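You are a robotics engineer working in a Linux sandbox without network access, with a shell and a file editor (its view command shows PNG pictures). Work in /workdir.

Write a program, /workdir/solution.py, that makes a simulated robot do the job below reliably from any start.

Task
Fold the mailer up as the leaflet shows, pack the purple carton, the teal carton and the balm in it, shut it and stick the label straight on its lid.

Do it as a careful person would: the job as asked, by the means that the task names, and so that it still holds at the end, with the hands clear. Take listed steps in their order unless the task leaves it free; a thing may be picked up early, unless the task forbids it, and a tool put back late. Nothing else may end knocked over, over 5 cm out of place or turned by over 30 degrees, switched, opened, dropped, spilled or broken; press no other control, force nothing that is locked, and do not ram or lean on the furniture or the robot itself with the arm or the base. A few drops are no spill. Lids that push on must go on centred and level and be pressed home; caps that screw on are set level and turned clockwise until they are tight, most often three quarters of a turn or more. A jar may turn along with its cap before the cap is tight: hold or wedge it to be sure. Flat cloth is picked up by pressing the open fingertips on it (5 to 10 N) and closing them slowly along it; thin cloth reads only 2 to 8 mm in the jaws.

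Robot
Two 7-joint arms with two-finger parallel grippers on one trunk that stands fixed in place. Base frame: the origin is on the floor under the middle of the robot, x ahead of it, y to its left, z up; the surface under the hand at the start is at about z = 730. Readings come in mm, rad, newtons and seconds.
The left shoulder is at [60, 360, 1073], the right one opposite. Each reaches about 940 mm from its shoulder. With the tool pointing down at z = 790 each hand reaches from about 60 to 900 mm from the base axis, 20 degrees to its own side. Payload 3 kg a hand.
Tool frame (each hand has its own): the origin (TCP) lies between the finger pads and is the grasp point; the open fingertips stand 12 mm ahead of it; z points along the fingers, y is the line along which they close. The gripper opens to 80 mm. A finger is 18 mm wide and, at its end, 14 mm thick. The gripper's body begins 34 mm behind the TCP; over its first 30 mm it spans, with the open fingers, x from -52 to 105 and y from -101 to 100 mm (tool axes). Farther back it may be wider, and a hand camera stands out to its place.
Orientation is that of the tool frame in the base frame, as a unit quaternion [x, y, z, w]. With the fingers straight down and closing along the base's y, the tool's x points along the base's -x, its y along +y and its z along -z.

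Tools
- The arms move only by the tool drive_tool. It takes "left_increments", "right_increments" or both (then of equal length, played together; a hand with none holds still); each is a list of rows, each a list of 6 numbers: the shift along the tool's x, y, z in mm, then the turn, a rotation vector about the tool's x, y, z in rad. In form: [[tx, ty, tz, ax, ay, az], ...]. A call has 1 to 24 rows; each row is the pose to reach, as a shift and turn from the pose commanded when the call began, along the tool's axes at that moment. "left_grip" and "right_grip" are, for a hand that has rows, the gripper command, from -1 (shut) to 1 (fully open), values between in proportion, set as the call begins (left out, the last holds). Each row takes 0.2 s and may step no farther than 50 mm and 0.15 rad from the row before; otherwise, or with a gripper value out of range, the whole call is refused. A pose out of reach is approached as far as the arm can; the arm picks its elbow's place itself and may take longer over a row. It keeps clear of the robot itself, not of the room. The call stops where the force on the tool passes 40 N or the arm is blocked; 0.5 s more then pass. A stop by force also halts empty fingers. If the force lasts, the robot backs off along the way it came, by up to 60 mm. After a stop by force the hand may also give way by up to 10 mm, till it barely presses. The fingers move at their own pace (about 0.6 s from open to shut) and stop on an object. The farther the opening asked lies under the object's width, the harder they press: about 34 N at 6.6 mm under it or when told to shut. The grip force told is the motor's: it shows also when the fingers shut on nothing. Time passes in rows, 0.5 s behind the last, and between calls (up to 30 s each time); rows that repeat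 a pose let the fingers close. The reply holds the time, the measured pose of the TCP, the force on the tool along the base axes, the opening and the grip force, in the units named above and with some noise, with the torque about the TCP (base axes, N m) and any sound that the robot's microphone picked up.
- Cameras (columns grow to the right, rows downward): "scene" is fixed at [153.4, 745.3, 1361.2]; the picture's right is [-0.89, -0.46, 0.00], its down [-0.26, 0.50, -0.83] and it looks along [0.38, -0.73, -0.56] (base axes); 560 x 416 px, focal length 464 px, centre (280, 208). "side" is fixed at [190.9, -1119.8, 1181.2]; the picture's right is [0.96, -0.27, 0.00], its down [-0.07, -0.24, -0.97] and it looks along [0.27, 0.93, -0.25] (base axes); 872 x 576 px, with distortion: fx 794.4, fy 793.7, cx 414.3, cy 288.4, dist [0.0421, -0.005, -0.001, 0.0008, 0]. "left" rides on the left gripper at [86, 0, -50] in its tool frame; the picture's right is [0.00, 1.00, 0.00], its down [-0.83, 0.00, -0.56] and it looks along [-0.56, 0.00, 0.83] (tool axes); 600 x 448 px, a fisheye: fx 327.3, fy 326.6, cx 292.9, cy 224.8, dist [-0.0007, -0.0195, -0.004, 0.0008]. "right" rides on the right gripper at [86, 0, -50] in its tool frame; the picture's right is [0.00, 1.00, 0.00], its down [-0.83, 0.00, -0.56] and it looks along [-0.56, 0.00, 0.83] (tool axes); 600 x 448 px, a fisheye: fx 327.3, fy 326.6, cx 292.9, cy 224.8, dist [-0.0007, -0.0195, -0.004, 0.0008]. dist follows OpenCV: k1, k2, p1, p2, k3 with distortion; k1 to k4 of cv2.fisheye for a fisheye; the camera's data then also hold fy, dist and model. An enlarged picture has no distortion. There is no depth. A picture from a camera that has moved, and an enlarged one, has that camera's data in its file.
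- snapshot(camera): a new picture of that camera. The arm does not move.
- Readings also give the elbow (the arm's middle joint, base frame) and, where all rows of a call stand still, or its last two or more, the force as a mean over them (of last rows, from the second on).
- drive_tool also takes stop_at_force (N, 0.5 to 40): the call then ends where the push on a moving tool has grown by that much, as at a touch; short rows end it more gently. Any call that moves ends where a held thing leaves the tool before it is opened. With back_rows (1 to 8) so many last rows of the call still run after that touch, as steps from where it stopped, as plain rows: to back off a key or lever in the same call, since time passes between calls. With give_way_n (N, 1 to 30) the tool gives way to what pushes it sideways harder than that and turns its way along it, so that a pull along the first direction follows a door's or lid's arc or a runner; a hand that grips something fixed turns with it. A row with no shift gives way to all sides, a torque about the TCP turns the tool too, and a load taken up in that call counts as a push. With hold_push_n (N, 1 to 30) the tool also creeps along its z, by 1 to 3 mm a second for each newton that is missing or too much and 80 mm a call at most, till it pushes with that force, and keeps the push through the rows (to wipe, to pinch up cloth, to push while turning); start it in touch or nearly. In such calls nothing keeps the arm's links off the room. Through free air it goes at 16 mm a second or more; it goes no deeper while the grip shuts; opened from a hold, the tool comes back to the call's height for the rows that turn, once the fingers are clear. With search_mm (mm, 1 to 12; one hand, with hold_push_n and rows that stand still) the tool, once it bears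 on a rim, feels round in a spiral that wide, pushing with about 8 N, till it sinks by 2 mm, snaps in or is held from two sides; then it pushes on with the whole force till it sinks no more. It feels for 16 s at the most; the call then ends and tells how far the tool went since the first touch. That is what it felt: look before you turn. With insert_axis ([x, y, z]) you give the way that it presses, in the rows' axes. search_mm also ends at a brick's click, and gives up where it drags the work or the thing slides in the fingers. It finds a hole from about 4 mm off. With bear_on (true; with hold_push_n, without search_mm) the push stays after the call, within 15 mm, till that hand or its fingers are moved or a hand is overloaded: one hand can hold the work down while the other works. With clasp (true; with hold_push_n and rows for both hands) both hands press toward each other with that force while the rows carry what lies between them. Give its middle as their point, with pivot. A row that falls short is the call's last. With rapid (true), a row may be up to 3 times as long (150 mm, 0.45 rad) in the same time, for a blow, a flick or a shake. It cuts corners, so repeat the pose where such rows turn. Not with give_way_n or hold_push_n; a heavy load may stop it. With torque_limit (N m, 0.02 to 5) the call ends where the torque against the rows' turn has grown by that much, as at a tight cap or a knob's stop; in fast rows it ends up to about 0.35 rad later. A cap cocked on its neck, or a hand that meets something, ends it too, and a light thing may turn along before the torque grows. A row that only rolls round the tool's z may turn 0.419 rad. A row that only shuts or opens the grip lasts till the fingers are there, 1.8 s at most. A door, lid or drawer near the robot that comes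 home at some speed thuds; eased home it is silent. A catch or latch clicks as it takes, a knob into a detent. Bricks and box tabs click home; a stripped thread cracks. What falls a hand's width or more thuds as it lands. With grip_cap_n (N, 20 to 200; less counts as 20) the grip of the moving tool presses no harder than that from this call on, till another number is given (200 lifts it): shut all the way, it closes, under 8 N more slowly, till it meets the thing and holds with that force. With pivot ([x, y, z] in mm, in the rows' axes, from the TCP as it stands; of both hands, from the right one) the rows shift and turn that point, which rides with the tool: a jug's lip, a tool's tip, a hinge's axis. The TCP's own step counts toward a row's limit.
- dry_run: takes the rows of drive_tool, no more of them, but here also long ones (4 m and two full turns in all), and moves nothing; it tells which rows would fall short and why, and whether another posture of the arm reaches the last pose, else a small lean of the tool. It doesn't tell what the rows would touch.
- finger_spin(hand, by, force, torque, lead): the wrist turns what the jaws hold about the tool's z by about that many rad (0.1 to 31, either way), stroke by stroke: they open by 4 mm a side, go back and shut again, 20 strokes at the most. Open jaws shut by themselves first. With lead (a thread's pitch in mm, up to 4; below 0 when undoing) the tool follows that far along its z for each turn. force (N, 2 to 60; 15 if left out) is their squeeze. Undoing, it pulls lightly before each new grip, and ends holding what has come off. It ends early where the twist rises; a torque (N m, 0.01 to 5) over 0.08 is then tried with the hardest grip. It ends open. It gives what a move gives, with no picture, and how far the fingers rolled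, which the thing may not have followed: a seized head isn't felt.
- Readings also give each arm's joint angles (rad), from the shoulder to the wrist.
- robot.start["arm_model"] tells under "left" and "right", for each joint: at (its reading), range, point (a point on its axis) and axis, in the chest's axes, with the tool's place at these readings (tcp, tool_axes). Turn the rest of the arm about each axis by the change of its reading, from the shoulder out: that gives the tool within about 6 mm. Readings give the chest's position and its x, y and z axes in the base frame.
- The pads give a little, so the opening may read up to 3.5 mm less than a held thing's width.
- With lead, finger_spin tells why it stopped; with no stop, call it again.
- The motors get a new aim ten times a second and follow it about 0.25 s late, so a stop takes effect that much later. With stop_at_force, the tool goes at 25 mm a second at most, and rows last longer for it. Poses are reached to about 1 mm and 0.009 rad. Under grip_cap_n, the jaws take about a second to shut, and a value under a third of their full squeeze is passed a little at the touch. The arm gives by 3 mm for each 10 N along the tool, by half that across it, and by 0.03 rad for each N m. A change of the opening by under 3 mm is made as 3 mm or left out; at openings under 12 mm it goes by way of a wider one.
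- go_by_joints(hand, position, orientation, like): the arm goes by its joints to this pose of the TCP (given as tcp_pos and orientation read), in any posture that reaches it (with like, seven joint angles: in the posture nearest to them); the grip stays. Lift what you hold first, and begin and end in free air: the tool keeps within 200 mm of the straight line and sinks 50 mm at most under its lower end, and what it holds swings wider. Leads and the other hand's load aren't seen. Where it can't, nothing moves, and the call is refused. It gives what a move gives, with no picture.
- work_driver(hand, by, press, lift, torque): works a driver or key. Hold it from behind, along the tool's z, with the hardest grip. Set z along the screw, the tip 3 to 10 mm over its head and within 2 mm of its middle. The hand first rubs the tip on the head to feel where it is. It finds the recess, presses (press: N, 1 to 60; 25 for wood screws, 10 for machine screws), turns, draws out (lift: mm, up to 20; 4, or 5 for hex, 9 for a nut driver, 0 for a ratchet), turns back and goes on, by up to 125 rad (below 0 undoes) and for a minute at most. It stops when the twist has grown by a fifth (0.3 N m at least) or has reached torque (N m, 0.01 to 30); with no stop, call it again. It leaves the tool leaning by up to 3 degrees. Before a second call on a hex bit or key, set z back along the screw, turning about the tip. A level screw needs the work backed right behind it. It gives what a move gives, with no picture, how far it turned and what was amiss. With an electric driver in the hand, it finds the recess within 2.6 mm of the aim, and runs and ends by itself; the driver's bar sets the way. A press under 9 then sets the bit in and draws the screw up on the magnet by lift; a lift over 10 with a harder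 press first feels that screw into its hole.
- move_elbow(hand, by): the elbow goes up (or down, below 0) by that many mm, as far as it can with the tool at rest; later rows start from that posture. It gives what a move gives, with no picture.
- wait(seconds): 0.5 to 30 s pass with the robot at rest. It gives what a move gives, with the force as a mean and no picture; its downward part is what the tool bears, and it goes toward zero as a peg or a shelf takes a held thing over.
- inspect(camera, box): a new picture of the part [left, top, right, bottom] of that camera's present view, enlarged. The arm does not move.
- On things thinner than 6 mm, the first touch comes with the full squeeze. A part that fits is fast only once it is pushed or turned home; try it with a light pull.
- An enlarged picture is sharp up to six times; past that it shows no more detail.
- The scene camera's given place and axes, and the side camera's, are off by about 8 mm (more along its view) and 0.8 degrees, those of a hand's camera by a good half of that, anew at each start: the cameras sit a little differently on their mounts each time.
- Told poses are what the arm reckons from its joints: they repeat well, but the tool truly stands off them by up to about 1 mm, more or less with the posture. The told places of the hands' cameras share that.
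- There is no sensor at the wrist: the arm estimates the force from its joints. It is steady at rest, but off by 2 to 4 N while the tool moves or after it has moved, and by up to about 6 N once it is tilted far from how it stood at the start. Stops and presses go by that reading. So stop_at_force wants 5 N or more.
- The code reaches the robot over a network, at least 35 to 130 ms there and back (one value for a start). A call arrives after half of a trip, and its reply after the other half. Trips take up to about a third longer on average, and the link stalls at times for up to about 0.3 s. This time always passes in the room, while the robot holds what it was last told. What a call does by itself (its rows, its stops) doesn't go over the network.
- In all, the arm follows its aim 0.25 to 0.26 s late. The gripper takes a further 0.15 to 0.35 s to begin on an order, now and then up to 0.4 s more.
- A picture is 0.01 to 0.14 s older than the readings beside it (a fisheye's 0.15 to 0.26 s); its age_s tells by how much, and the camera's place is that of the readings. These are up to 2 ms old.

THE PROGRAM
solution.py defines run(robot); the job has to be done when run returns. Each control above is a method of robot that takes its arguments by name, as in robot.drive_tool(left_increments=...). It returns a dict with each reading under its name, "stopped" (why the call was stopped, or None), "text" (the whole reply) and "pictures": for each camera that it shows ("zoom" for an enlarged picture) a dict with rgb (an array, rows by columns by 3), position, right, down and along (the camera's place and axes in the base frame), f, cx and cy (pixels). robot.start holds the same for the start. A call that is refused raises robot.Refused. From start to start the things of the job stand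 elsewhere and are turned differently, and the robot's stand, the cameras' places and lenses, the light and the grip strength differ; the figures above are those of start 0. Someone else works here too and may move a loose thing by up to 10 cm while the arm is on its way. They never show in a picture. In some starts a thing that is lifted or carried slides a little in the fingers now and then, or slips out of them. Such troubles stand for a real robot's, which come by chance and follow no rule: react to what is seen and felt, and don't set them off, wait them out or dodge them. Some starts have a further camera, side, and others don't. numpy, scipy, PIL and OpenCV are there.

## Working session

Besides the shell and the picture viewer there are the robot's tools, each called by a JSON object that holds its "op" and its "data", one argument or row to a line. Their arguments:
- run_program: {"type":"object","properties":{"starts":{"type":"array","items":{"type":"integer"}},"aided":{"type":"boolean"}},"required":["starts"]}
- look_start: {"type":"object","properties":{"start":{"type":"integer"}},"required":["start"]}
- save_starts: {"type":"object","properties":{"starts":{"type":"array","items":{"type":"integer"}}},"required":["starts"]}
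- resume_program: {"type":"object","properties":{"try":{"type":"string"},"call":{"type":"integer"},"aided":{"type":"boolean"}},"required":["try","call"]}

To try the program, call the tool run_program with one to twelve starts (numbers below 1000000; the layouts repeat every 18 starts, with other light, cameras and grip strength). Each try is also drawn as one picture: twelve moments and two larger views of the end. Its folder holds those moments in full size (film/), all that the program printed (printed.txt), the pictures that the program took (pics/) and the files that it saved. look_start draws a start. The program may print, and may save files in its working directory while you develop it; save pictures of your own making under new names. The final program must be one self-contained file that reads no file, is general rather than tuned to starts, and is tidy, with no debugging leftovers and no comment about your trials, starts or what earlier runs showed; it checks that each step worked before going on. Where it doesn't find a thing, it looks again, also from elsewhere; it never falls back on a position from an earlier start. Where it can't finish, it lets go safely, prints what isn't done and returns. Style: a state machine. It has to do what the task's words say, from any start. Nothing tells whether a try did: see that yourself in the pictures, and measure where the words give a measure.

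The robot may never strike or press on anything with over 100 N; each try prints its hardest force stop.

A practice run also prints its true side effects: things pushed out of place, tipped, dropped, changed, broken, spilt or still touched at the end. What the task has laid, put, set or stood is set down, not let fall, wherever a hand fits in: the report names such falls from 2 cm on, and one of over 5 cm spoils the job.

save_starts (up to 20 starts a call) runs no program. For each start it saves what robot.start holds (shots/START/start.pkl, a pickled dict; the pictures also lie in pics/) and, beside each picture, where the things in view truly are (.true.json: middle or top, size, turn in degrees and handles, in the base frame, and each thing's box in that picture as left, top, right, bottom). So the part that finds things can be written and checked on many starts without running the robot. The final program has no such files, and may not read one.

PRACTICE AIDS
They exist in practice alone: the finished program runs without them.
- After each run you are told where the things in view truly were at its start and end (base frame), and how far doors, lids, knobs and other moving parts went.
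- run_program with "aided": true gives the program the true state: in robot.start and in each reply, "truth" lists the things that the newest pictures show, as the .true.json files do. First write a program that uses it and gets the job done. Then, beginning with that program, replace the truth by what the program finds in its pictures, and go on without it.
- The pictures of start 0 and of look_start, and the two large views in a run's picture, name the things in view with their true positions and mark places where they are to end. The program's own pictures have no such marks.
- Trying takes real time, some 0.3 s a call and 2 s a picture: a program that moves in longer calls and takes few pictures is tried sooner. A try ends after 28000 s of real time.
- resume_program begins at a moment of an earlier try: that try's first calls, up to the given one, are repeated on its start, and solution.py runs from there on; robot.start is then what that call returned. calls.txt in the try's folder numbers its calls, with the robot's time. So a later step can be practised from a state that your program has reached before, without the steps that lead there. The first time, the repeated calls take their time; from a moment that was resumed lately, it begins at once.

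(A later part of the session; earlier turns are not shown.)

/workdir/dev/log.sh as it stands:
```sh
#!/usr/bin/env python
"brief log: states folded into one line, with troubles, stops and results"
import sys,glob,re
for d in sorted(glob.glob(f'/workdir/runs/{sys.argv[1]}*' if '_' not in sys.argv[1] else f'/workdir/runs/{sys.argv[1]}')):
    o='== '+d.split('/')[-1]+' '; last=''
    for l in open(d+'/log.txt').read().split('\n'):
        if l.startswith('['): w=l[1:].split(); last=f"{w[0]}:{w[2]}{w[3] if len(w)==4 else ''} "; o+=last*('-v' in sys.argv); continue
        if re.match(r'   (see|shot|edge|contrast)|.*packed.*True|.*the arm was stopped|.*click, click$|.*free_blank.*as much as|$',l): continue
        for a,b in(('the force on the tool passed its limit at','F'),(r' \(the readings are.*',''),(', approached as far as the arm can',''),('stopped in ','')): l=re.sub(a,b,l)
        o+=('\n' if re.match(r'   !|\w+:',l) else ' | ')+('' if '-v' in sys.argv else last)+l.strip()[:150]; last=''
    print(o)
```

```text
truly, at the start (base frame, mm): mailer middle [534.0, 110.0, 731.0], turned -74.0 degrees; purple carton middle [611.0, -195.0, 749.0], turned 68.0 degrees; mailer inside top [538.0, 111.0, 733.0], turned -74.0 degrees; teal carton middle [663.0, -218.0, 749.0], turned 66.0 degrees; balm middle [714.0, -242.0, 747.0], turned 63.0 degrees; label middle [411.0, -248.0, 805.0], turned -93.0 degrees; label feeder middle [449.0, -250.0, 767.0], turned -93.0 degrees; mailer left back ear middle [589.0, 253.0, 731.0], turned to 0.0 degrees (shut 90.0, open 0.0); mailer left outer wall middle [499.0, 235.0, 731.0], turned to 0.0 degrees (shut 90.0, open 0.0); mailer back wall middle [624.0, 135.0, 731.0], turned to -0.0 degrees (shut 90.0, open 0.0); goods board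 middle [663.0, -218.0, 733.0], turned 66.0 degrees; mailer right inner wall middle [589.0, -82.0, 731.0], turned to 0.0 degrees (shut 90.0, open 0.0); mailer right front ear middle [479.0, -33.0, 731.0], turned to -0.0 degrees (shut 90.0, open 0.0); mailer left wall top middle [489.0, 269.0, 731.0], turned to 0.0 degrees (shut 90.0, open 0.0); swatch stick middle [624.0, -418.0, 748.0], turned 89.0 degrees; mailer left inner wall middle [480.0, 302.0, 731.0], turned to 0.0 degrees (shut 90.0, open 0.0)
truly, at the end (base frame, mm): mailer middle [458.0, 117.0, 731.0], turned -90.0 degrees; label middle [460.0, 100.0, 794.0], turned -90.0 degrees; mailer left wall top middle [458.0, 212.0, 795.0], turned to 89.7 degrees (shut 90.0, open 0.0); mailer right wall top middle [457.0, 22.0, 795.0], turned to 86.5 degrees (shut 90.0, open 0.0); mailer left lid wing middle [459.0, 204.0, 769.0], turned to 89.2 degrees (shut 90.0, open 0.0); mailer left outer wall middle [458.0, 215.0, 763.0], turned to 89.6 degrees (shut 90.0, open 0.0); mailer right outer wall middle [457.0, 18.0, 763.0], turned to 89.6 degrees (shut 90.0, open 0.0); mailer right lid wing middle [458.0, 32.0, 769.0], turned to 95.8 degrees (shut 90.0, open 0.0); mailer left inner wall middle [458.0, 208.0, 764.0], turned to 89.7 degrees (shut 90.0, open 0.0); mailer right inner wall middle [457.0, 25.0, 764.0], turned to 92.8 degrees (shut 90.0, open 0.0); label feeder middle [449.0, -250.0, 767.0], turned -93.0 degrees; mailer lid middle [459.0, 117.0, 792.0], turned to 91.5 degrees (shut 90.0, open 0.0); pink towel middle [608.0, 435.0, 753.0], its own corners [[664.0, 523.0, 733.0], [552.0, 449.0, 732.0], [489.0, 389.0, 733.0], [775.0, 444.0, 733.0]], 30% lying open; mailer back wall middle [519.0, 116.0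, 763.0], turned to 90.7 degrees (shut 90.0, open 0.0); mailer tuck flap middle [399.0, 117.0, 762.0], turned to 88.1 degrees (shut 90.0, open 0.0); mailer front wall middle [396.0, 117.0, 763.0], turned to 89.4 degrees (shut 90.0, open 0.0)
truly, parts that move: mailer left back ear turns from 90 (shut) to 0 (open) degrees: 0 at the start, -8.2 to 140 on the way, 89.5 at the end; mailer left outer wall turns from 90 (shut) to 0 (open) degrees: 0 at the start, -1.2 to 90.4 on the way, 89.6 at the end; mailer back wall turns from 90 (shut) to 0 (open) degrees: -0 at the start, -0 to 138.8 on the way, 90.7 at the end; mailer right inner wall turns from 90 (shut) to 0 (open) degrees: 0 at the start, 0 to 109.6 on the way, 92.8 at the end; mailer right front ear turns from 90 (shut) to 0 (open) degrees: -0 at the start, -27.5 to 138.9 on the way, 89.5 at the end; mailer left wall top turns from 90 (shut) to 0 (open) degrees: 0 at the start, -0.2 to 98.5 on the way, 89.7 at the end; mailer left inner wall turns from 90 (shut) to 0 (open) degrees: 0 at the start, 0 to 104.6 on the way, 89.7 at the end; mailer left front ear turns from 90 (shut) to 0 (open) degrees: -0 at the start, -11.7 to 138.5 on the way, 89.5 at the end

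start 232: the program ran to its end; ended at 369 s after 241 calls; force stops 10, the hardest at 45 N; side effects: swap box on the floor; picture: runs/122_start232/film.png
truly, at the start (base frame, mm): mailer middle [541.0, 50.0, 731.0], turned -76.0 degrees; purple carton middle [751.0, -235.0, 749.0], turned 143.0 degrees; mailer inside top [545.0, 51.0, 733.0], turned -76.0 degrees; teal carton middle [787.0, -191.0, 749.0], turned 141.0 degrees; balm middle [822.0, -147.0, 747.0], turned 138.0 degrees; label middle [527.0, -254.0, 805.0], turned -77.0 degrees; mailer left back ear middle [600.0, 191.0, 731.0], turned to 0.0 degrees (shut 90.0, open 0.0); mailer left outer wall middle [509.0, 176.0, 731.0], turned to 0.0 degrees (shut 90.0, open 0.0); mailer left wall top middle [500.0, 209.0, 731.0], turned to 0.0 degrees (shut 90.0, open 0.0); mailer left inner wall middle [492.0, 242.0, 731.0], turned to 0.0 degrees (shut 90.0, open 0.0); mailer left lid wing middle [693.0, 203.0, 731.0], turned to 0.0 degrees (shut 90.0, open 0.0); mailer back wall middle [632.0, 73.0, 731.0], turned to -0.0 degrees (shut 90.0, open 0.0); label feeder middle [565.0, -246.0, 767.0], turned -77.0 degrees; mailer left front ear middle [422.0, 145.0, 731.0], turned to -0.0 degrees (shut 90.0, open 0.0); swatch stick middle [674.0, -418.0, 748.0], turned 89.0 degrees; mailer lid middle [720.0, 96.0, 731.0], turned to -0.0 degrees (shut 90.0, open 0.0)
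truly, at the end (base frame, mm): mailer middle [359.0, 137.0, 2.0], turned -80.0 degrees; purple carton middle [751.0, -235.0, 749.0], turned 143.0 degrees; mailer inside top [363.0, 138.0, 3.0], turned -80.0 degrees; teal carton middle [787.0, -191.0, 749.0], turned 141.0 degrees; balm middle [822.0, -147.0, 747.0], turned 138.0 degrees; label middle [527.0, -254.0, 805.0], turned -77.0 degrees; label feeder middle [565.0, -246.0, 767.0], turned -77.0 degrees; pink towel middle [658.0, 435.0, 753.0], its own corners [[714.0, 523.0, 733.0], [602.0, 449.0, 732.0], [539.0, 389.0, 733.0], [825.0, 444.0, 733.0]], 30% lying open
truly, parts that move: mailer left back ear turns from 90 (shut) to 0 (open) degrees: 0 at the start, 0 to 2.3 on the way, 1.3 at the end; mailer left outer wall turns from 90 (shut) to 0 (open) degrees: 0 at the start, -0.1 to 0.8 on the way, -0.1 at the end; mailer left wall top turns from 90 (shut) to 0 (open) degrees: 0 at the start, 0 to 0.1 on the way, 0.1 at the end; mailer left inner wall turns from 90 (shut) to 0 (open) degrees: 0 at the start, 0 to 0 on the way, -0 at the end; mailer left lid wing turns from 90 (shut) to 0 (open) degrees: 0 at the start, 0 to 171 on the way, 90.4 at the end; mailer back wall turns from 90 (shut) to 0 (open) degrees: -0 at the start, -9.5 to 31 on the way, -4.6 at the end; mailer left front ear turns from 90 (shut) to 0 (open) degrees: -0 at the start, -7.7 to -0 on the way, -7.7 at the end; mailer lid turns from 90 (shut) to 0 (open) degrees: -0 at the start, -8.3 to 75.8 on the way, 51.3 at the end

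start 221: the program ran to its end; ended at 896 s after 545 calls; force stops 1, the hardest at 40 N; side effects: none; picture: runs/122_start221/film.png
truly, at the start (base frame, mm): mailer middle [439.0, 159.0, 731.0], turned -68.0 degrees; purple carton middle [555.0, -172.0, 749.0], turned 75.0 degrees; mailer inside top [442.0, 160.0, 733.0], turned -68.0 degrees; teal carton middle [610.0, -189.0, 749.0], turned 73.0 degrees; balm middle [663.0, -206.0, 747.0], turned 70.0 degrees; label middle [307.0, -256.0, 805.0], turned -74.0 degrees; mailer back wall middle [525.0, 194.0, 731.0], turned to -0.0 degrees (shut 90.0, open 0.0); mailer lid middle [610.0, 228.0, 731.0], turned to 0.0 degrees (shut 90.0, open 0.0); mailer left lid wing middle [569.0, 331.0, 731.0], turned to 0.0 degrees (shut 90.0, open 0.0); label feeder middle [344.0, -245.0, 767.0], turned -74.0 degrees; mailer left back ear middle [478.0, 306.0, 731.0], turned to 0.0 degrees (shut 90.0, open 0.0); swatch stick middle [524.0, -418.0, 748.0], turned 89.0 degrees; swatch stick middle [558.0, -418.0, 748.0], turned 90.0 degrees; swatch stick middle [592.0, -418.0, 748.0], turned 91.0 degrees; goods board middle [610.0, -189.0, 733.0], turned 73.0 degrees; mailer tuck flap middle [691.0, 261.0, 731.0], turned to 0.0 degrees (shut 90.0, open 0.0)
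truly, at the end (base frame, mm): label middle [459.0, 100.0, 794.0], turned -90.0 degrees; mailer left wall top middle [456.0, 213.0, 795.0], turned to 82.0 degrees (shut 90.0, open 0.0); mailer right wall top middle [456.0, 23.0, 795.0], turned to 80.6 degrees (shut 90.0, open 0.0); mailer left lid wing middle [457.0, 205.0, 769.0], turned to 89.6 degrees (shut 90.0, open 0.0); mailer left outer wall middle [456.0, 217.0, 763.0], turned to 89.6 degrees (shut 90.0, open 0.0); mailer right outer wall middle [456.0, 20.0, 763.0], turned to 89.6 degrees (shut 90.0, open 0.0); mailer left inner wall middle [456.0, 210.0, 764.0], turned to 97.2 degrees (shut 90.0, open 0.0); mailer right lid wing middle [456.0, 33.0, 769.0], turned to 94.3 degrees (shut 90.0, open 0.0); mailer right inner wall middle [456.0, 27.0, 765.0], turned to 98.6 degrees (shut 90.0, open 0.0); pink towel middle [508.0, 435.0, 753.0], its own corners [[564.0, 523.0, 733.0], [452.0, 449.0, 732.0], [381.0, 379.0, 733.0], [675.0, 444.0, 733.0]], 31% lying open; mailer lid middle [457.0, 118.0, 792.0], turned to 91.5 degrees (shut 90.0, open 0.0); goods board middle [609.0, -189.0, 733.0], turned 73.0 degrees; mailer back wall middle [517.0, 118.0, 763.0], turned to 90.7 degrees (shut 90.0, open 0.0); label feeder middle [344.0, -245.0, 767.0], turned -74.0 degrees; mailer tuck flap middle [397.0, 119.0, 762.0], turned to 88.1 degrees (shut 90.0, open 0.0); mailer front wall middle [394.0, 119.0, 763.0], turned to 89.4 degrees (shut 90.0, open 0.0)
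truly, parts that move: mailer back wall turns from 90 (shut) to 0 (open) degrees: -0 at the start, -0 to 139.1 on the way, 90.7 at the end; mailer lid turns from 90 (shut) to 0 (open) degrees: 0 at the start, -140 to 91.5 on the way, 91.5 at the end; mailer left lid wing turns from 90 (shut) to 0 (open) degrees: 0 at the start, 0 to 169.9 on the way, 89.6 at the end; mailer left back ear turns from 90 (shut) to 0 (open) degrees: 0 at the start, -9 to 140.2 on the way, 89.6 at the end; mailer tuck flap turns from 90 (shut) to 0 (open) degrees: 0 at the start, 0 to 126 on the way, 88.1 at the end; mailer left outer wall turns from 90 (shut) to 0 (open) degrees: 0 at the start, -0.2 to 90.4 on the way, 89.6 at the end; mailer left wall top turns from 90 (shut) to 0 (open) degrees: 0 at the start, -0.2 to 99.4 on the way, 82 at the end; mailer left inner wall turns from 90 (shut) to 0 (open) degrees: 0 at the start, 0 to 105.5 on the way, 97.2 at the end

start 217: the program ran to its end; ended at 999 s after 630 calls; force stops 0; side effects: none; picture: runs/122_start217/film.png
truly, at the start (base frame, mm): mailer middle [431.0, 87.0, 731.0], turned -102.0 degrees; purple carton middle [580.0, -269.0, 749.0], turned 84.0 degrees; mailer inside top [435.0, 87.0, 733.0], turned -102.0 degrees; teal carton middle [636.0, -277.0, 749.0], turned 82.0 degrees; balm middle [691.0, -285.0, 747.0], turned 79.0 degrees; label middle [369.0, -285.0, 805.0], turned -120.0 degrees; label feeder middle [402.0, -304.0, 767.0], turned -120.0 degrees; swatch stick middle [524.0, -468.0, 748.0], turned 89.0 degrees; swatch stick middle [558.0, -468.0, 748.0], turned 90.0 degrees; goods board middle [636.0, -277.0, 733.0], turned 82.0 degrees; swatch stick middle [592.0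, -468.0, 748.0], turned 91.0 degrees; mailer right inner wall middle [391.0, -108.0, 732.0], turned to -0.0 degrees (shut 90.0, open 0.0); swatch stick middle [629.0, -468.0, 748.0], turned 89.0 degrees; stick rest middle [610.0, -470.0, 737.0], turned -90.0 degrees; mailer left lid wing middle [635.0, 158.0, 731.0], turned to 0.0 degrees (shut 90.0, open 0.0); mailer right wall top middle [398.0, -74.0, 732.0], turned to -0.0 degrees (shut 90.0, open 0.0)
truly, at the end (base frame, mm): mailer middle [448.0, 118.0, 731.0], turned -91.0 degrees; label middle [369.0, -285.0, 805.0], turned -120.0 degrees; mailer left wall top middle [450.0, 213.0, 795.0], turned to 89.5 degrees (shut 90.0, open 0.0); mailer right wall top middle [445.0, 23.0, 795.0], turned to 85.4 degrees (shut 90.0, open 0.0); pink towel middle [507.0, 385.0, 753.0], its own corners [[564.0, 473.0, 733.0], [452.0, 399.0, 732.0], [385.0, 333.0, 733.0], [675.0, 394.0, 733.0]], 31% lying open; mailer left lid wing middle [450.0, 205.0, 769.0], turned to 89.5 degrees (shut 90.0, open 0.0); mailer left outer wall middle [450.0, 217.0, 763.0], turned to 89.6 degrees (shut 90.0, open 0.0); mailer right outer wall middle [445.0, 19.0, 763.0], turned to 89.6 degrees (shut 90.0, open 0.0); mailer right lid wing middle [446.0, 33.0, 769.0], turned to 94.9 degrees (shut 90.0, open 0.0); mailer left inner wall middle [450.0, 209.0, 764.0], turned to 89.8 degrees (shut 90.0, open 0.0); mailer right inner wall middle [446.0, 27.0, 764.0], turned to 93.9 degrees (shut 90.0, open 0.0); mailer lid middle [448.0, 118.0, 792.0], turned to 91.5 degrees (shut 90.0, open 0.0); mailer back wall middle [509.0, 117.0, 763.0], turned to 90.7 degrees (shut 90.0, open 0.0); mailer front wall middle [386.0, 119.0, 763.0], turned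 to 89.4 degrees (shut 90.0, open 0.0); label feeder middle [402.0, -304.0, 767.0], turned -120.0 degrees; goods board middle [636.0, -277.0, 733.0], turned 82.0 degrees
truly, parts that move: mailer right inner wall turns from 90 (shut) to 0 (open) degrees: -0 at the start, -0 to 108.6 on the way, 93.9 at the end; mailer left lid wing turns from 90 (shut) to 0 (open) degrees: 0 at the start, 0 to 172 on the way, 89.5 at the end; mailer right wall top turns from 90 (shut) to 0 (open) degrees: -0 at the start, -0.2 to 98.3 on the way, 85.4 at the end; mailer right outer wall turns from 90 (shut) to 0 (open) degrees: 0 at the start, -1.8 to 90.4 on the way, 89.6 at the end; mailer left front ear turns from 90 (shut) to 0 (open) degrees: -0 at the start, -12.4 to 138.6 on the way, 89.5 at the end; mailer left wall top turns from 90 (shut) to 0 (open) degrees: 0.2 at the start, -0.2 to 98.7 on the way, 89.5 at the end; mailer left inner wall turns from 90 (shut) to 0 (open) degrees: 0.2 at the start, 0 to 103.2 on the way, 89.8 at the end; mailer left outer wall turns from 90 (shut) to 0 (open) degrees: 0.2 at the start, -0.1 to 90.4 on the way, 89.6 at the end

start 218: the program ran to its end; ended at 832 s after 492 calls; force stops 0; side effects: none; picture: runs/122_start218/film.png
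truly, at the start (base frame, mm): mailer middle [456.0, 146.0, 731.0], turned -96.0 degrees; purple carton middle [748.0, -180.0, 749.0], turned -102.0 degrees; mailer inside top [460.0, 145.0, 733.0], turned -96.0 degrees; teal carton middle [693.0, -165.0, 749.0], turned -105.0 degrees; balm middle [639.0, -151.0, 747.0], turned -108.0 degrees; label middle [453.0, -208.0, 805.0], turned -58.0 degrees; swatch stick middle [624.0, -368.0, 748.0], turned 89.0 degrees; mailer left back ear middle [559.0, 258.0, 731.0], turned to 0.0 degrees (shut 90.0, open 0.0); swatch stick middle [658.0, -368.0, 748.0], turned 90.0 degrees; mailer back wall middle [548.0, 136.0, 731.0], turned to -0.0 degrees (shut 90.0, open 0.0); label feeder middle [486.0, -188.0, 767.0], turned -58.0 degrees; mailer left lid wing middle [651.0, 237.0, 731.0], turned to 0.0 degrees (shut 90.0, open 0.0); mailer left outer wall middle [469.0, 275.0, 731.0], turned to 0.0 degrees (shut 90.0, open 0.0); swatch stick middle [692.0, -368.0, 748.0], turned 91.0 degrees; mailer left wall top middle [472.0, 310.0, 731.0], turned to 0.0 degrees (shut 90.0, open 0.0); mailer lid middle [639.0, 127.0, 731.0], turned to -0.0 degrees (shut 90.0, open 0.0)
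truly, at the end (base frame, mm): label middle [463.0, 113.0, 794.0], turned -91.0 degrees; mailer left wall top middle [462.0, 226.0, 795.0], turned to 81.5 degrees (shut 90.0, open 0.0); mailer right wall top middle [458.0, 36.0, 795.0], turned to 81.2 degrees (shut 90.0, open 0.0); mailer left lid wing middle [462.0, 218.0, 769.0], turned to 89.7 degrees (shut 90.0, open 0.0); label feeder middle [486.0, -188.0, 767.0], turned -58.0 degrees; mailer left outer wall middle [462.0, 230.0, 763.0], turned to 89.6 degrees (shut 90.0, open 0.0); mailer right outer wall middle [458.0, 33.0, 763.0], turned to 89.6 degrees (shut 90.0, open 0.0); mailer right lid wing middle [459.0, 46.0, 769.0], turned to 95.5 degrees (shut 90.0, open 0.0); mailer left inner wall middle [462.0, 222.0, 764.0], turned to 97.7 degrees (shut 90.0, open 0.0); mailer right inner wall middle [459.0, 40.0, 765.0], turned to 98.1 degrees (shut 90.0, open 0.0); mailer lid middle [461.0, 131.0, 792.0], turned to 91.5 degrees (shut 90.0, open 0.0); mailer back wall middle [521.0, 130.0, 763.0], turned to 90.7 degrees (shut 90.0, open 0.0); pink towel middle [608.0, 485.0, 753.0], its own corners [[664.0, 573.0, 733.0], [552.0, 499.0, 732.0], [489.0, 439.0, 733.0], [775.0, 494.0, 733.0]], 30% lying open; mailer front wall middle [398.0, 132.0, 763.0], turned to 89.4 degrees (shut 90.0, open 0.0); goods board middle [693.0, -165.0, 733.0], turned -105.0 degrees; swatch stick middle [624.0, -368.0, 748.0], turned 89.0 degrees
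truly, parts that move: mailer left back ear turns from 90 (shut) to 0 (open) degrees: 0 at the start, -7.2 to 140.2 on the way, 89.6 at the end; mailer back wall turns from 90 (shut) to 0 (open) degrees: -0 at the start, -0 to 138.3 on the way, 90.7 at the end; mailer left lid wing turns from 90 (shut) to 0 (open) degrees: 0 at the start, 0 to 170.2 on the way, 89.7 at the end; mailer left outer wall turns from 90 (shut) to 0 (open) degrees: 0 at the start, -1.2 to 90.4 on the way, 89.6 at the end; mailer left wall top turns from 90 (shut) to 0 (open) degrees: 0 at the start, -0.2 to 98.3 on the way, 81.5 at the end; mailer lid turns from 90 (shut) to 0 (open) degrees: -0 at the start, -140 to 91.5 on the way, 91.5 at the end; mailer left front ear turns from 90 (shut) to 0 (open) degrees: -0 at the start, -11.4 to 138.1 on the way, 89.5 at the end; mailer right inner wall turns from 90 (shut) to 0 (open) degrees: 0 at the start, 0 to 109.9 on the way, 98.1 at the end

start 220: the program ran to its end; ended at 1216 s after 786 calls; force stops 2, the hardest at 40 N; side effects: none; picture: runs/122_start220/film.png
truly, at the start (base frame, mm): mailer middle [452.0, 220.0, 732.0], turned 18.0 degrees; purple carton middle [682.0, -126.0, 749.0], turned -138.0 degrees; mailer inside top [450.0, 223.0, 733.0], turned 18.0 degrees; teal carton middle [646.0, -82.0, 749.0], turned -140.0 degrees; balm middle [610.0, -39.0, 747.0], turned -143.0 degrees; label middle [395.0, -142.0, 805.0], turned -112.0 degrees; goods board middle [646.0, -82.0, 733.0], turned -140.0 degrees; mailer right outer wall middle [575.0, 259.0, 732.0], turned to -0.3 degrees (shut 90.0, open 0.0); mailer right wall top middle [609.0, 270.0, 732.0], turned to -0.0 degrees (shut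 90.0, open 0.0); swatch stick middle [663.0, -318.0, 748.0], turned 90.0 degrees; swatch stick middle [629.0, -318.0, 748.0], turned 89.0 degrees; mailer right back ear middle [540.0, 344.0, 733.0], turned to -0.0 degrees (shut 90.0, open 0.0); mailer right front ear middle [596.0, 170.0, 732.0], turned to -0.0 degrees (shut 90.0, open 0.0); swatch stick middle [697.0, -318.0, 748.0], turned 91.0 degrees; swatch stick middle [592.0, -318.0, 748.0], turned 91.0 degrees; mailer right inner wall middle [641.0, 281.0, 732.0], turned to -0.0 degrees (shut 90.0, open 0.0)
truly, at the end (base frame, mm): mailer middle [456.0, 140.0, 731.0], turned -90.0 degrees; label middle [458.0, 125.0, 794.0], turned -90.0 degrees; mailer left wall top middle [456.0, 235.0, 795.0], turned to 82.7 degrees (shut 90.0, open 0.0); mailer right wall top middle [456.0, 45.0, 795.0], turned to 81.2 degrees (shut 90.0, open 0.0); mailer left lid wing middle [456.0, 227.0, 769.0], turned to 89.3 degrees (shut 90.0, open 0.0); label feeder middle [430.0, -157.0, 767.0], turned -112.0 degrees; mailer left outer wall middle [456.0, 239.0, 763.0], turned to 89.6 degrees (shut 90.0, open 0.0); mailer left inner wall middle [456.0, 232.0, 764.0], turned to 96.6 degrees (shut 90.0, open 0.0); mailer right outer wall middle [456.0, 42.0, 763.0], turned to 89.6 degrees (shut 90.0, open 0.0); mailer right lid wing middle [456.0, 55.0, 769.0], turned to 94.2 degrees (shut 90.0, open 0.0); mailer right inner wall middle [456.0, 49.0, 765.0], turned to 98.1 degrees (shut 90.0, open 0.0); mailer lid middle [456.0, 140.0, 792.0], turned to 91.5 degrees (shut 90.0, open 0.0); goods board middle [646.0, -82.0, 733.0], turned -140.0 degrees; mailer back wall middle [517.0, 140.0, 763.0], turned to 90.7 degrees (shut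 90.0, open 0.0); pink towel middle [504.0, 538.0, 754.0], its own corners [[537.0, 610.0, 735.0], [401.0, 624.0, 733.0], [476.0, 623.0, 745.0], [611.0, 462.0, 733.0]], 23% lying open; mailer tuck flap middle [397.0, 140.0, 762.0], turned to 88.1 degrees (shut 90.0, open 0.0)
truly, parts that move: mailer right outer wall turns from 90 (shut) to 0 (open) degrees: -0.3 at the start, -0.3 to 90.4 on the way, 89.6 at the end; mailer right wall top turns from 90 (shut) to 0 (open) degrees: -0 at the start, -0.2 to 98.3 on the way, 81.2 at the end; mailer right back ear turns from 90 (shut) to 0 (open) degrees: -0 at the start, -9.3 to 139.8 on the way, 89.6 at the end; mailer right front ear turns from 90 (shut) to 0 (open) degrees: -0 at the start, -26.9 to 137.8 on the way, 89.5 at the end; mailer right inner wall turns from 90 (shut) to 0 (open) degrees: -0 at the start, -0 to 108.5 on the way, 98.1 at the end; mailer back wall turns from 90 (shut) to 0 (open) degrees: 0.7 at the start, -0 to 139.3 on the way, 90.7 at the end; mailer left back ear turns from 90 (shut) to 0 (open) degrees: 0 at the start, -9.3 to 140.1 on the way, 89.6 at the end; mailer lid turns from 90 (shut) to 0 (open) degrees: 1.2 at the start, -140 to 91.5 on the way, 91.5 at the end

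start 223: the program ran to its end; ended at 857 s after 496 calls; force stops 0; side effects: none; picture: runs/122_start223/film.png
truly, at the start (base frame, mm): mailer middle [431.0, 127.0, 731.0], turned -104.0 degrees; purple carton middle [702.0, -56.0, 749.0], turned -11.0 degrees; mailer inside top [435.0, 126.0, 733.0], turned -104.0 degrees; teal carton middle [689.0, -111.0, 749.0], turned -13.0 degrees; balm middle [677.0, -166.0, 747.0], turned -16.0 degrees; label middle [449.0, -166.0, 805.0], turned -117.0 degrees; mailer left back ear middle [550.0, 224.0, 731.0], turned to 0.0 degrees (shut 90.0, open 0.0); mailer back wall middle [521.0, 105.0, 731.0], turned to -0.0 degrees (shut 90.0, open 0.0); mailer left outer wall middle [463.0, 253.0, 731.0], turned to 0.0 degrees (shut 90.0, open 0.0); mailer left lid wing middle [638.0, 189.0, 731.0], turned to 0.0 degrees (shut 90.0, open 0.0); mailer left wall top middle [471.0, 287.0, 731.0], turned to 0.0 degrees (shut 90.0, open 0.0); mailer lid middle [610.0, 82.0, 731.0], turned to 0.0 degrees (shut 90.0, open 0.0); mailer left inner wall middle [480.0, 320.0, 731.0], turned to 0.0 degrees (shut 90.0, open 0.0); label feeder middle [483.0, -184.0, 767.0], turned -117.0 degrees; mailer left front ear middle [372.0, 269.0, 731.0], turned to -0.0 degrees (shut 90.0, open 0.0); swatch stick middle [574.0, -368.0, 748.0], turned 89.0 degrees
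truly, at the end (base frame, mm): mailer middle [454.0, 133.0, 731.0], turned -90.0 degrees; label middle [455.0, 116.0, 794.0], turned -89.0 degrees; mailer right wall top middle [455.0, 38.0, 795.0], turned to 87.5 degrees (shut 90.0, open 0.0); mailer left wall top middle [453.0, 228.0, 795.0], turned to 89.9 degrees (shut 90.0, open 0.0); mailer left lid wing middle [454.0, 220.0, 769.0], turned to 89.4 degrees (shut 90.0, open 0.0); mailer right outer wall middle [455.0, 34.0, 763.0], turned to 89.6 degrees (shut 90.0, open 0.0); mailer left outer wall middle [453.0, 231.0, 763.0], turned to 89.6 degrees (shut 90.0, open 0.0); mailer right lid wing middle [455.0, 48.0, 769.0], turned to 95.4 degrees (shut 90.0, open 0.0); label feeder middle [483.0, -184.0, 767.0], turned -117.0 degrees; mailer right inner wall middle [455.0, 42.0, 764.0], turned to 91.9 degrees (shut 90.0, open 0.0); mailer left inner wall middle [453.0, 224.0, 764.0], turned to 89.5 degrees (shut 90.0, open 0.0); mailer lid middle [455.0, 133.0, 792.0], turned to 91.5 degrees (shut 90.0, open 0.0); pink towel middle [558.0, 484.0, 753.0], its own corners [[614.0, 573.0, 733.0], [502.0, 499.0, 732.0], [434.0, 427.0, 733.0], [725.0, 494.0, 733.0]], 30% lying open; mailer back wall middle [515.0, 133.0, 763.0], turned to 90.7 degrees (shut 90.0, open 0.0); mailer tuck flap middle [395.0, 133.0, 762.0], turned to 88.1 degrees (shut 90.0, open 0.0); mailer front wall middle [392.0, 132.0, 763.0], turned to 89.4 degrees (shut 90.0, open 0.0)
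truly, parts that move: mailer left back ear turns from 90 (shut) to 0 (open) degrees: 0 at the start, -8.6 to 140 on the way, 89.5 at the end; mailer back wall turns from 90 (shut) to 0 (open) degrees: -0 at the start, -0 to 139 on the way, 90.7 at the end; mailer left outer wall turns from 90 (shut) to 0 (open) degrees: 0 at the start, -0.2 to 90.4 on the way, 89.6 at the end; mailer left lid wing turns from 90 (shut) to 0 (open) degrees: 0 at the start, 0 to 172 on the way, 89.4 at the end; mailer left wall top turns from 90 (shut) to 0 (open) degrees: 0 at the start, -0.2 to 98.3 on the way, 89.9 at the end; mailer lid turns from 90 (shut) to 0 (open) degrees: 0 at the start, -140 to 91.5 on the way, 91.5 at the end; mailer left inner wall turns from 90 (shut) to 0 (open) degrees: 0 at the start, 0 to 103.1 on the way, 89.5 at the end; mailer left front ear turns from 90 (shut) to 0 (open) degrees: -0 at the start, -8.9 to 138.4 on the way, 89.5 at the end

start 230: the program ran to its end; ended at 884 s after 517 calls; force stops 0; side effects: none; picture: runs/122_start230/film.png
truly, at the start (base frame, mm): mailer middle [461.0, 298.0, 732.0], turned -52.0 degrees; purple carton middle [698.0, -57.0, 749.0], turned -72.0 degrees; mailer inside top [464.0, 301.0, 733.0], turned -52.0 degrees; teal carton middle [643.0, -72.0, 749.0], turned -75.0 degrees; balm middle [589.0, -86.0, 747.0], turned -78.0 degrees; label middle [331.0, -57.0, 805.0], turned -100.0 degrees; goods board middle [643.0, -72.0, 733.0], turned -75.0 degrees; swatch stick middle [663.0, -268.0, 748.0], turned 90.0 degrees; swatch stick middle [629.0, -268.0, 748.0], turned 89.0 degrees; swatch stick middle [696.0, -268.0, 748.0], turned 91.0 degrees; swatch stick middle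 [591.0, -268.0, 748.0], turned 91.0 degrees; mailer right back ear middle [609.0, 260.0, 732.0], turned to 0.0 degrees (shut 90.0, open 0.0); mailer back wall middle [534.0, 356.0, 732.0], turned to -0.0 degrees (shut 90.0, open 0.0); swatch stick middle [558.0, -268.0, 748.0], turned 90.0 degrees; stick rest middle [610.0, -270.0, 737.0], turned -90.0 degrees; mailer right lid wing middle [675.0, 327.0, 732.0], turned to 0.0 degrees (shut 90.0, open 0.0)
truly, at the end (base frame, mm): mailer middle [456.0, 168.0, 731.0], turned -90.0 degrees; label middle [464.0, 152.0, 794.0], turned -90.0 degrees; mailer left wall top middle [456.0, 263.0, 795.0], turned to 87.5 degrees (shut 90.0, open 0.0); mailer right wall top middle [456.0, 72.0, 795.0], turned to 87.3 degrees (shut 90.0, open 0.0); mailer left lid wing middle [457.0, 255.0, 769.0], turned to 89.5 degrees (shut 90.0, open 0.0); mailer left outer wall middle [456.0, 266.0, 763.0], turned to 89.6 degrees (shut 90.0, open 0.0); mailer right outer wall middle [456.0, 69.0, 763.0], turned to 89.6 degrees (shut 90.0, open 0.0); mailer right lid wing middle [457.0, 83.0, 769.0], turned to 94.9 degrees (shut 90.0, open 0.0); mailer left inner wall middle [456.0, 259.0, 764.0], turned to 91.9 degrees (shut 90.0, open 0.0); mailer right inner wall middle [456.0, 76.0, 764.0], turned to 92.0 degrees (shut 90.0, open 0.0); label feeder middle [369.0, -64.0, 767.0], turned -100.0 degrees; mailer lid middle [457.0, 168.0, 792.0], turned to 91.5 degrees (shut 90.0, open 0.0); goods board middle [643.0, -72.0, 733.0], turned -75.0 degrees; mailer back wall middle [517.0, 168.0, 763.0], turned to 90.7 degrees (shut 90.0, open 0.0); mailer front wall middle [394.0, 167.0, 763.0], turned to 89.4 degrees (shut 90.0, open 0.0);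 pink towel middle [517.0, 583.0, 751.0], its own corners [[563.0, 674.0, 733.0], [452.0, 599.0, 733.0], [389.0, 523.0, 741.0], [679.0, 602.0, 733.0]], 31% lying open
truly, parts that move: mailer right back ear turns from 90 (shut) to 0 (open) degrees: 0 at the start, -8.1 to 139.9 on the way, 89.5 at the end; mailer back wall turns from 90 (shut) to 0 (open) degrees: -0 at the start, -0 to 138.7 on the way, 90.7 at the end; mailer right lid wing turns from 90 (shut) to 0 (open) degrees: 0 at the start, 0 to 170.3 on the way, 94.9 at the end; mailer front wall turns from 90 (shut) to 0 (open) degrees: 0 at the start, 0 to 146.7 on the way, 89.4 at the end; mailer left front ear turns from 90 (shut) to 0 (open) degrees: 0 at the start, -12 to 138.1 on the way, 89.5 at the end; mailer left outer wall turns from 90 (shut) to 0 (open) degrees: 0 at the start, -0.2 to 90.4 on the way, 89.6 at the end; mailer right front ear turns from 90 (shut) to 0 (open) degrees: 0 at the start, -27.9 to 137.2 on the way, 89.5 at the end; mailer left wall top turns from 90 (shut) to 0 (open) degrees: -0 at the start, -0.2 to 98.3 on the way, 87.5 at the end

start 233: the program ran to its end; ended at 898 s after 555 calls; force stops 1, the hardest at 40 N; side effects: none; picture: runs/122_start233/film.png
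truly, at the start (base frame, mm): mailer middle [495.0, 203.0, 732.0], turned -117.0 degrees; purple carton middle [672.0, -160.0, 749.0], turned -152.0 degrees; mailer inside top [498.0, 201.0, 733.0], turned -117.0 degrees; teal carton middle [647.0, -109.0, 749.0], turned -154.0 degrees; balm middle [622.0, -58.0, 747.0], turned -157.0 degrees; label middle [383.0, -168.0, 805.0], turned -62.0 degrees; mailer left back ear middle [632.0, 270.0, 732.0], turned to 0.1 degrees (shut 90.0, open 0.0); mailer back wall middle [578.0, 160.0, 732.0], turned to -0.0 degrees (shut 90.0, open 0.0); mailer left outer wall middle [554.0, 319.0, 732.0], turned to 0.1 degrees (shut 90.0, open 0.0); mailer left lid wing middle [710.0, 217.0, 732.0], turned to 0.0 degrees (shut 90.0, open 0.0); mailer left wall top middle [570.0, 350.0, 732.0], turned to 0.8 degrees (shut 90.0, open 0.0); mailer lid middle [659.0, 119.0, 732.0], turned to -0.0 degrees (shut 90.0, open 0.0); mailer left inner wall middle [585.0, 380.0, 733.0], turned to 0.7 degrees (shut 90.0, open 0.0); mailer left front ear middle [469.0, 353.0, 732.0], turned to 0.4 degrees (shut 90.0, open 0.0); mailer front wall middle [412.0, 245.0, 732.0], turned to 0.0 degrees (shut 90.0, open 0.0); mailer right back ear middle [521.0, 52.0, 732.0], turned to 0.2 degrees (shut 90.0, open 0.0)
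truly, at the end (base frame, mm): mailer middle [455.0, 129.0, 731.0], turned -90.0 degrees; label middle [458.0, 111.0, 794.0], turned -90.0 degrees; mailer left wall top middle [455.0, 224.0, 795.0], turned to 81.3 degrees (shut 90.0, open 0.0); mailer right wall top middle [456.0, 33.0, 795.0], turned to 81.2 degrees (shut 90.0, open 0.0); label feeder middle [417.0, -150.0, 767.0], turned -62.0 degrees; mailer left lid wing middle [456.0, 216.0, 769.0], turned to 89.8 degrees (shut 90.0, open 0.0); mailer left outer wall middle [455.0, 227.0, 763.0], turned to 89.6 degrees (shut 90.0, open 0.0); mailer right outer wall middle [456.0, 30.0, 763.0], turned to 89.6 degrees (shut 90.0, open 0.0); mailer right lid wing middle [456.0, 43.0, 769.0], turned to 94.5 degrees (shut 90.0, open 0.0); mailer left inner wall middle [455.0, 220.0, 765.0], turned to 97.9 degrees (shut 90.0, open 0.0); mailer right inner wall middle [456.0, 37.0, 765.0], turned to 98.1 degrees (shut 90.0, open 0.0); mailer lid middle [456.0, 129.0, 792.0], turned to 91.5 degrees (shut 90.0, open 0.0); goods board middle [647.0, -109.0, 733.0], turned -154.0 degrees; mailer back wall middle [516.0, 129.0, 763.0], turned to 90.7 degrees (shut 90.0, open 0.0); mailer tuck flap middle [397.0, 128.0, 762.0], turned to 88.1 degrees (shut 90.0, open 0.0); mailer front wall middle [394.0, 128.0, 763.0], turned to 89.4 degrees (shut 90.0, open 0.0)
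truly, parts that move: mailer left back ear turns from 90 (shut) to 0 (open) degrees: 0.1 at the start, -9.7 to 140.2 on the way, 89.6 at the end; mailer back wall turns from 90 (shut) to 0 (open) degrees: -0 at the start, -0 to 139.5 on the way, 90.7 at the end; mailer left outer wall turns from 90 (shut) to 0 (open) degrees: 0.1 at the start, -0 to 90.4 on the way, 89.6 at the end; mailer left lid wing turns from 90 (shut) to 0 (open) degrees: 0 at the start, 0 to 170.3 on the way, 89.8 at the end; mailer left wall top turns from 90 (shut) to 0 (open) degrees: 0.8 at the start, -0.2 to 98.7 on the way, 81.3 at the end; mailer lid turns from 90 (shut) to 0 (open) degrees: -0 at the start, -140 to 91.5 on the way, 91.5 at the end; mailer left inner wall turns from 90 (shut) to 0 (open) degrees: 0.7 at the start, 0.1 to 107.8 on the way, 97.9 at the end; mailer left front ear turns from 90 (shut) to 0 (open) degrees: 0.4 at the start, -11.2 to 138.8 on the way, 89.5 at the end
```

```bash
cd /workdir; python dev/log.sh 122 | sed 's/ | [0-9a-z:_]* *cloth [^|]*//g' | cut -c1-230 | grep -v "^$" | head -120
```

```text
== 122_start216 
358:pick2 pick: the balm is not in the fingers | 488:press_label stuck True [2.5 -16.5] 0.0 | 504:check stuck True [2.0 -16.5] 0.0 | towel [] [] | END [511 845s/1371]
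== 122_start217 | 32:unhook_cloth0 cloth 35 0 [507.3 382.6] None
430:shut_lid shut_lid: the lid does not stay shut
467:shut_lid shut_lid: the lid does not stay shut
500:shut_lid shut_lid: the lid does not stay shut
532:shut_lid shut_lid: the lid does not stay shut
566:shut_lid shut_lid: the lid does not stay shut
600:shut_lid shut_lid: the lid does not stay shut | Not done: shut lid, and the steps after it. | towel [] [] | END [630 998s/1559]
== 122_start218  | 469:press_label stuck True [3.0 -18.0] 0.0 | 485:check stuck True [3.0 -18.0] 0.0 | towel [] [] | END [492 831s/1362]
== 122_start220 | 32:unhook_cloth0 cloth 35 18 [509.9 505.2] None| 121:unhook_cloth2 cloth 124 4 [510.2 530.3] None
! 130 unhook_cloth 234 row 7 (left hand): the force on the tool changed by as much as was asked; the commanded pose now lies on the row's line, as far
! 179 unhook_cloth 234 row 7 (left hand): the force on the tool changed by as much as was asked; the commanded pose now lies on the row's line, as far| 217:replace_cloth cloth 220 0 [550.0 548.0] None
! 222 replace_cloth 269 row 10 (left hand): the force on the tool changed by as much as was asked; the commanded pose now lies on the row's line, as f
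496:roll_side-1 ! 504 roll_side 514 row 7 (right hand): F 40 N
532:roll_side1 ! 540 roll_side 514 row 7 (left hand): F 40 N | 762:press_label stuck True [3.0 -15.0] 0.0 | 778:check stuck True [3.0 -15.5] 0.0 | towel [] [] | END [786 1215s/2501]
== 122_start221 | 32:unhook_cloth0 cloth 35 0 [510.9 429.4] None
303:roll_side1 ! 311 roll_side 514 row 7 (left hand): F 40 N | 522:press_label stuck True [2.0 -17.5] 0.0 | 538:check stuck True [2.0 -17.5] 1.0 | towel [] [] | END [545 895s/1476]
== 122_start223  | 472:press_label stuck True [1.0 -17.5] 0.0 | 488:check stuck True [1.0 -17.0] 0.0 | towel [] [] | END [496 856s/1502]
== 122_start224  | 475:press_label stuck True [-1.1 -16.0] 1.0 | 491:check stuck True [-0.5 -17.0] 0.0 | towel [] [] | END [497 822s/1416]
== 122_start228 
272:roll_side1 ! 280 roll_side 514 row 7 (left hand): F 40 N | 470:press_label stuck True [0.5 -16.0] 0.0 | 486:check stuck True [1.0 -16.0] 0.0 | towel [] [] | END [494 828s/1369]
== 122_start230 | 32:unhook_cloth0 cloth 35 0 [520.7 581.1] None| 495:press_label stuck True [8.0 -14.5] 0.0 | 511:check stuck True [7.5 -15.0] 0.0 | towel [] [] | END [517 883s/1500]
== 122_start231 
64:fold_wings fold_wings: a wing does not rise
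111:fold_back ! 120 carry_lid 419 row 14 (right hand): F 40 N | 505:press_label stuck True [1.5 -16.5] 1.0 | 521:check stuck True [2.0 -17.0] 1.0 | towel [] [] | END [528 876s/1450]
== 122_start232 
85:fold_back ! 113 carry_lid 419 row 11 (left hand): the held thing left the tool; the commanded pose is now the measured one
122:fold_back ! 132 carry_lid 419 row 13 (left hand): F 42 N
! 134 carry_lid 419 row 10 (left hand): F 43 N
149:fold_back ! 159 carry_lid 419 row 6 (left hand): F 40 N
! 161 carry_lid 419 row 8 (left hand): F 43 N
170:fold_back ! 180 carry_lid 419 row 9 (left hand): F 45 N
! 182 carry_lid 419 row 8 (left hand): F 41 N
193:fold_back ! 203 carry_lid 419 row 6 (left hand): F 43 N
! 205 carry_lid 419 row 8 (left hand): F 42 N
222:fold_back ! 232 carry_lid 419 row 7 (left hand): F 40 N
! 234 carry_lid 419 row 7 (left hand): F 41 N
! 239 release 48 heard: thud | Not done: fold back, and the steps after it. | towel [] [] | END [241 369s/566]
== 122_start233 | 32:unhook_cloth0 cloth 35 0 [556.2 527.3] None
270:roll_side-1 ! 278 roll_side 514 row 7 (right hand): F 40 N | 532:press_label stuck True [3.0 -17.0] 0.0 | 548:check stuck True [3.0 -17.0] 0.0 | towel [] [] | END [555 898s/1453]
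```

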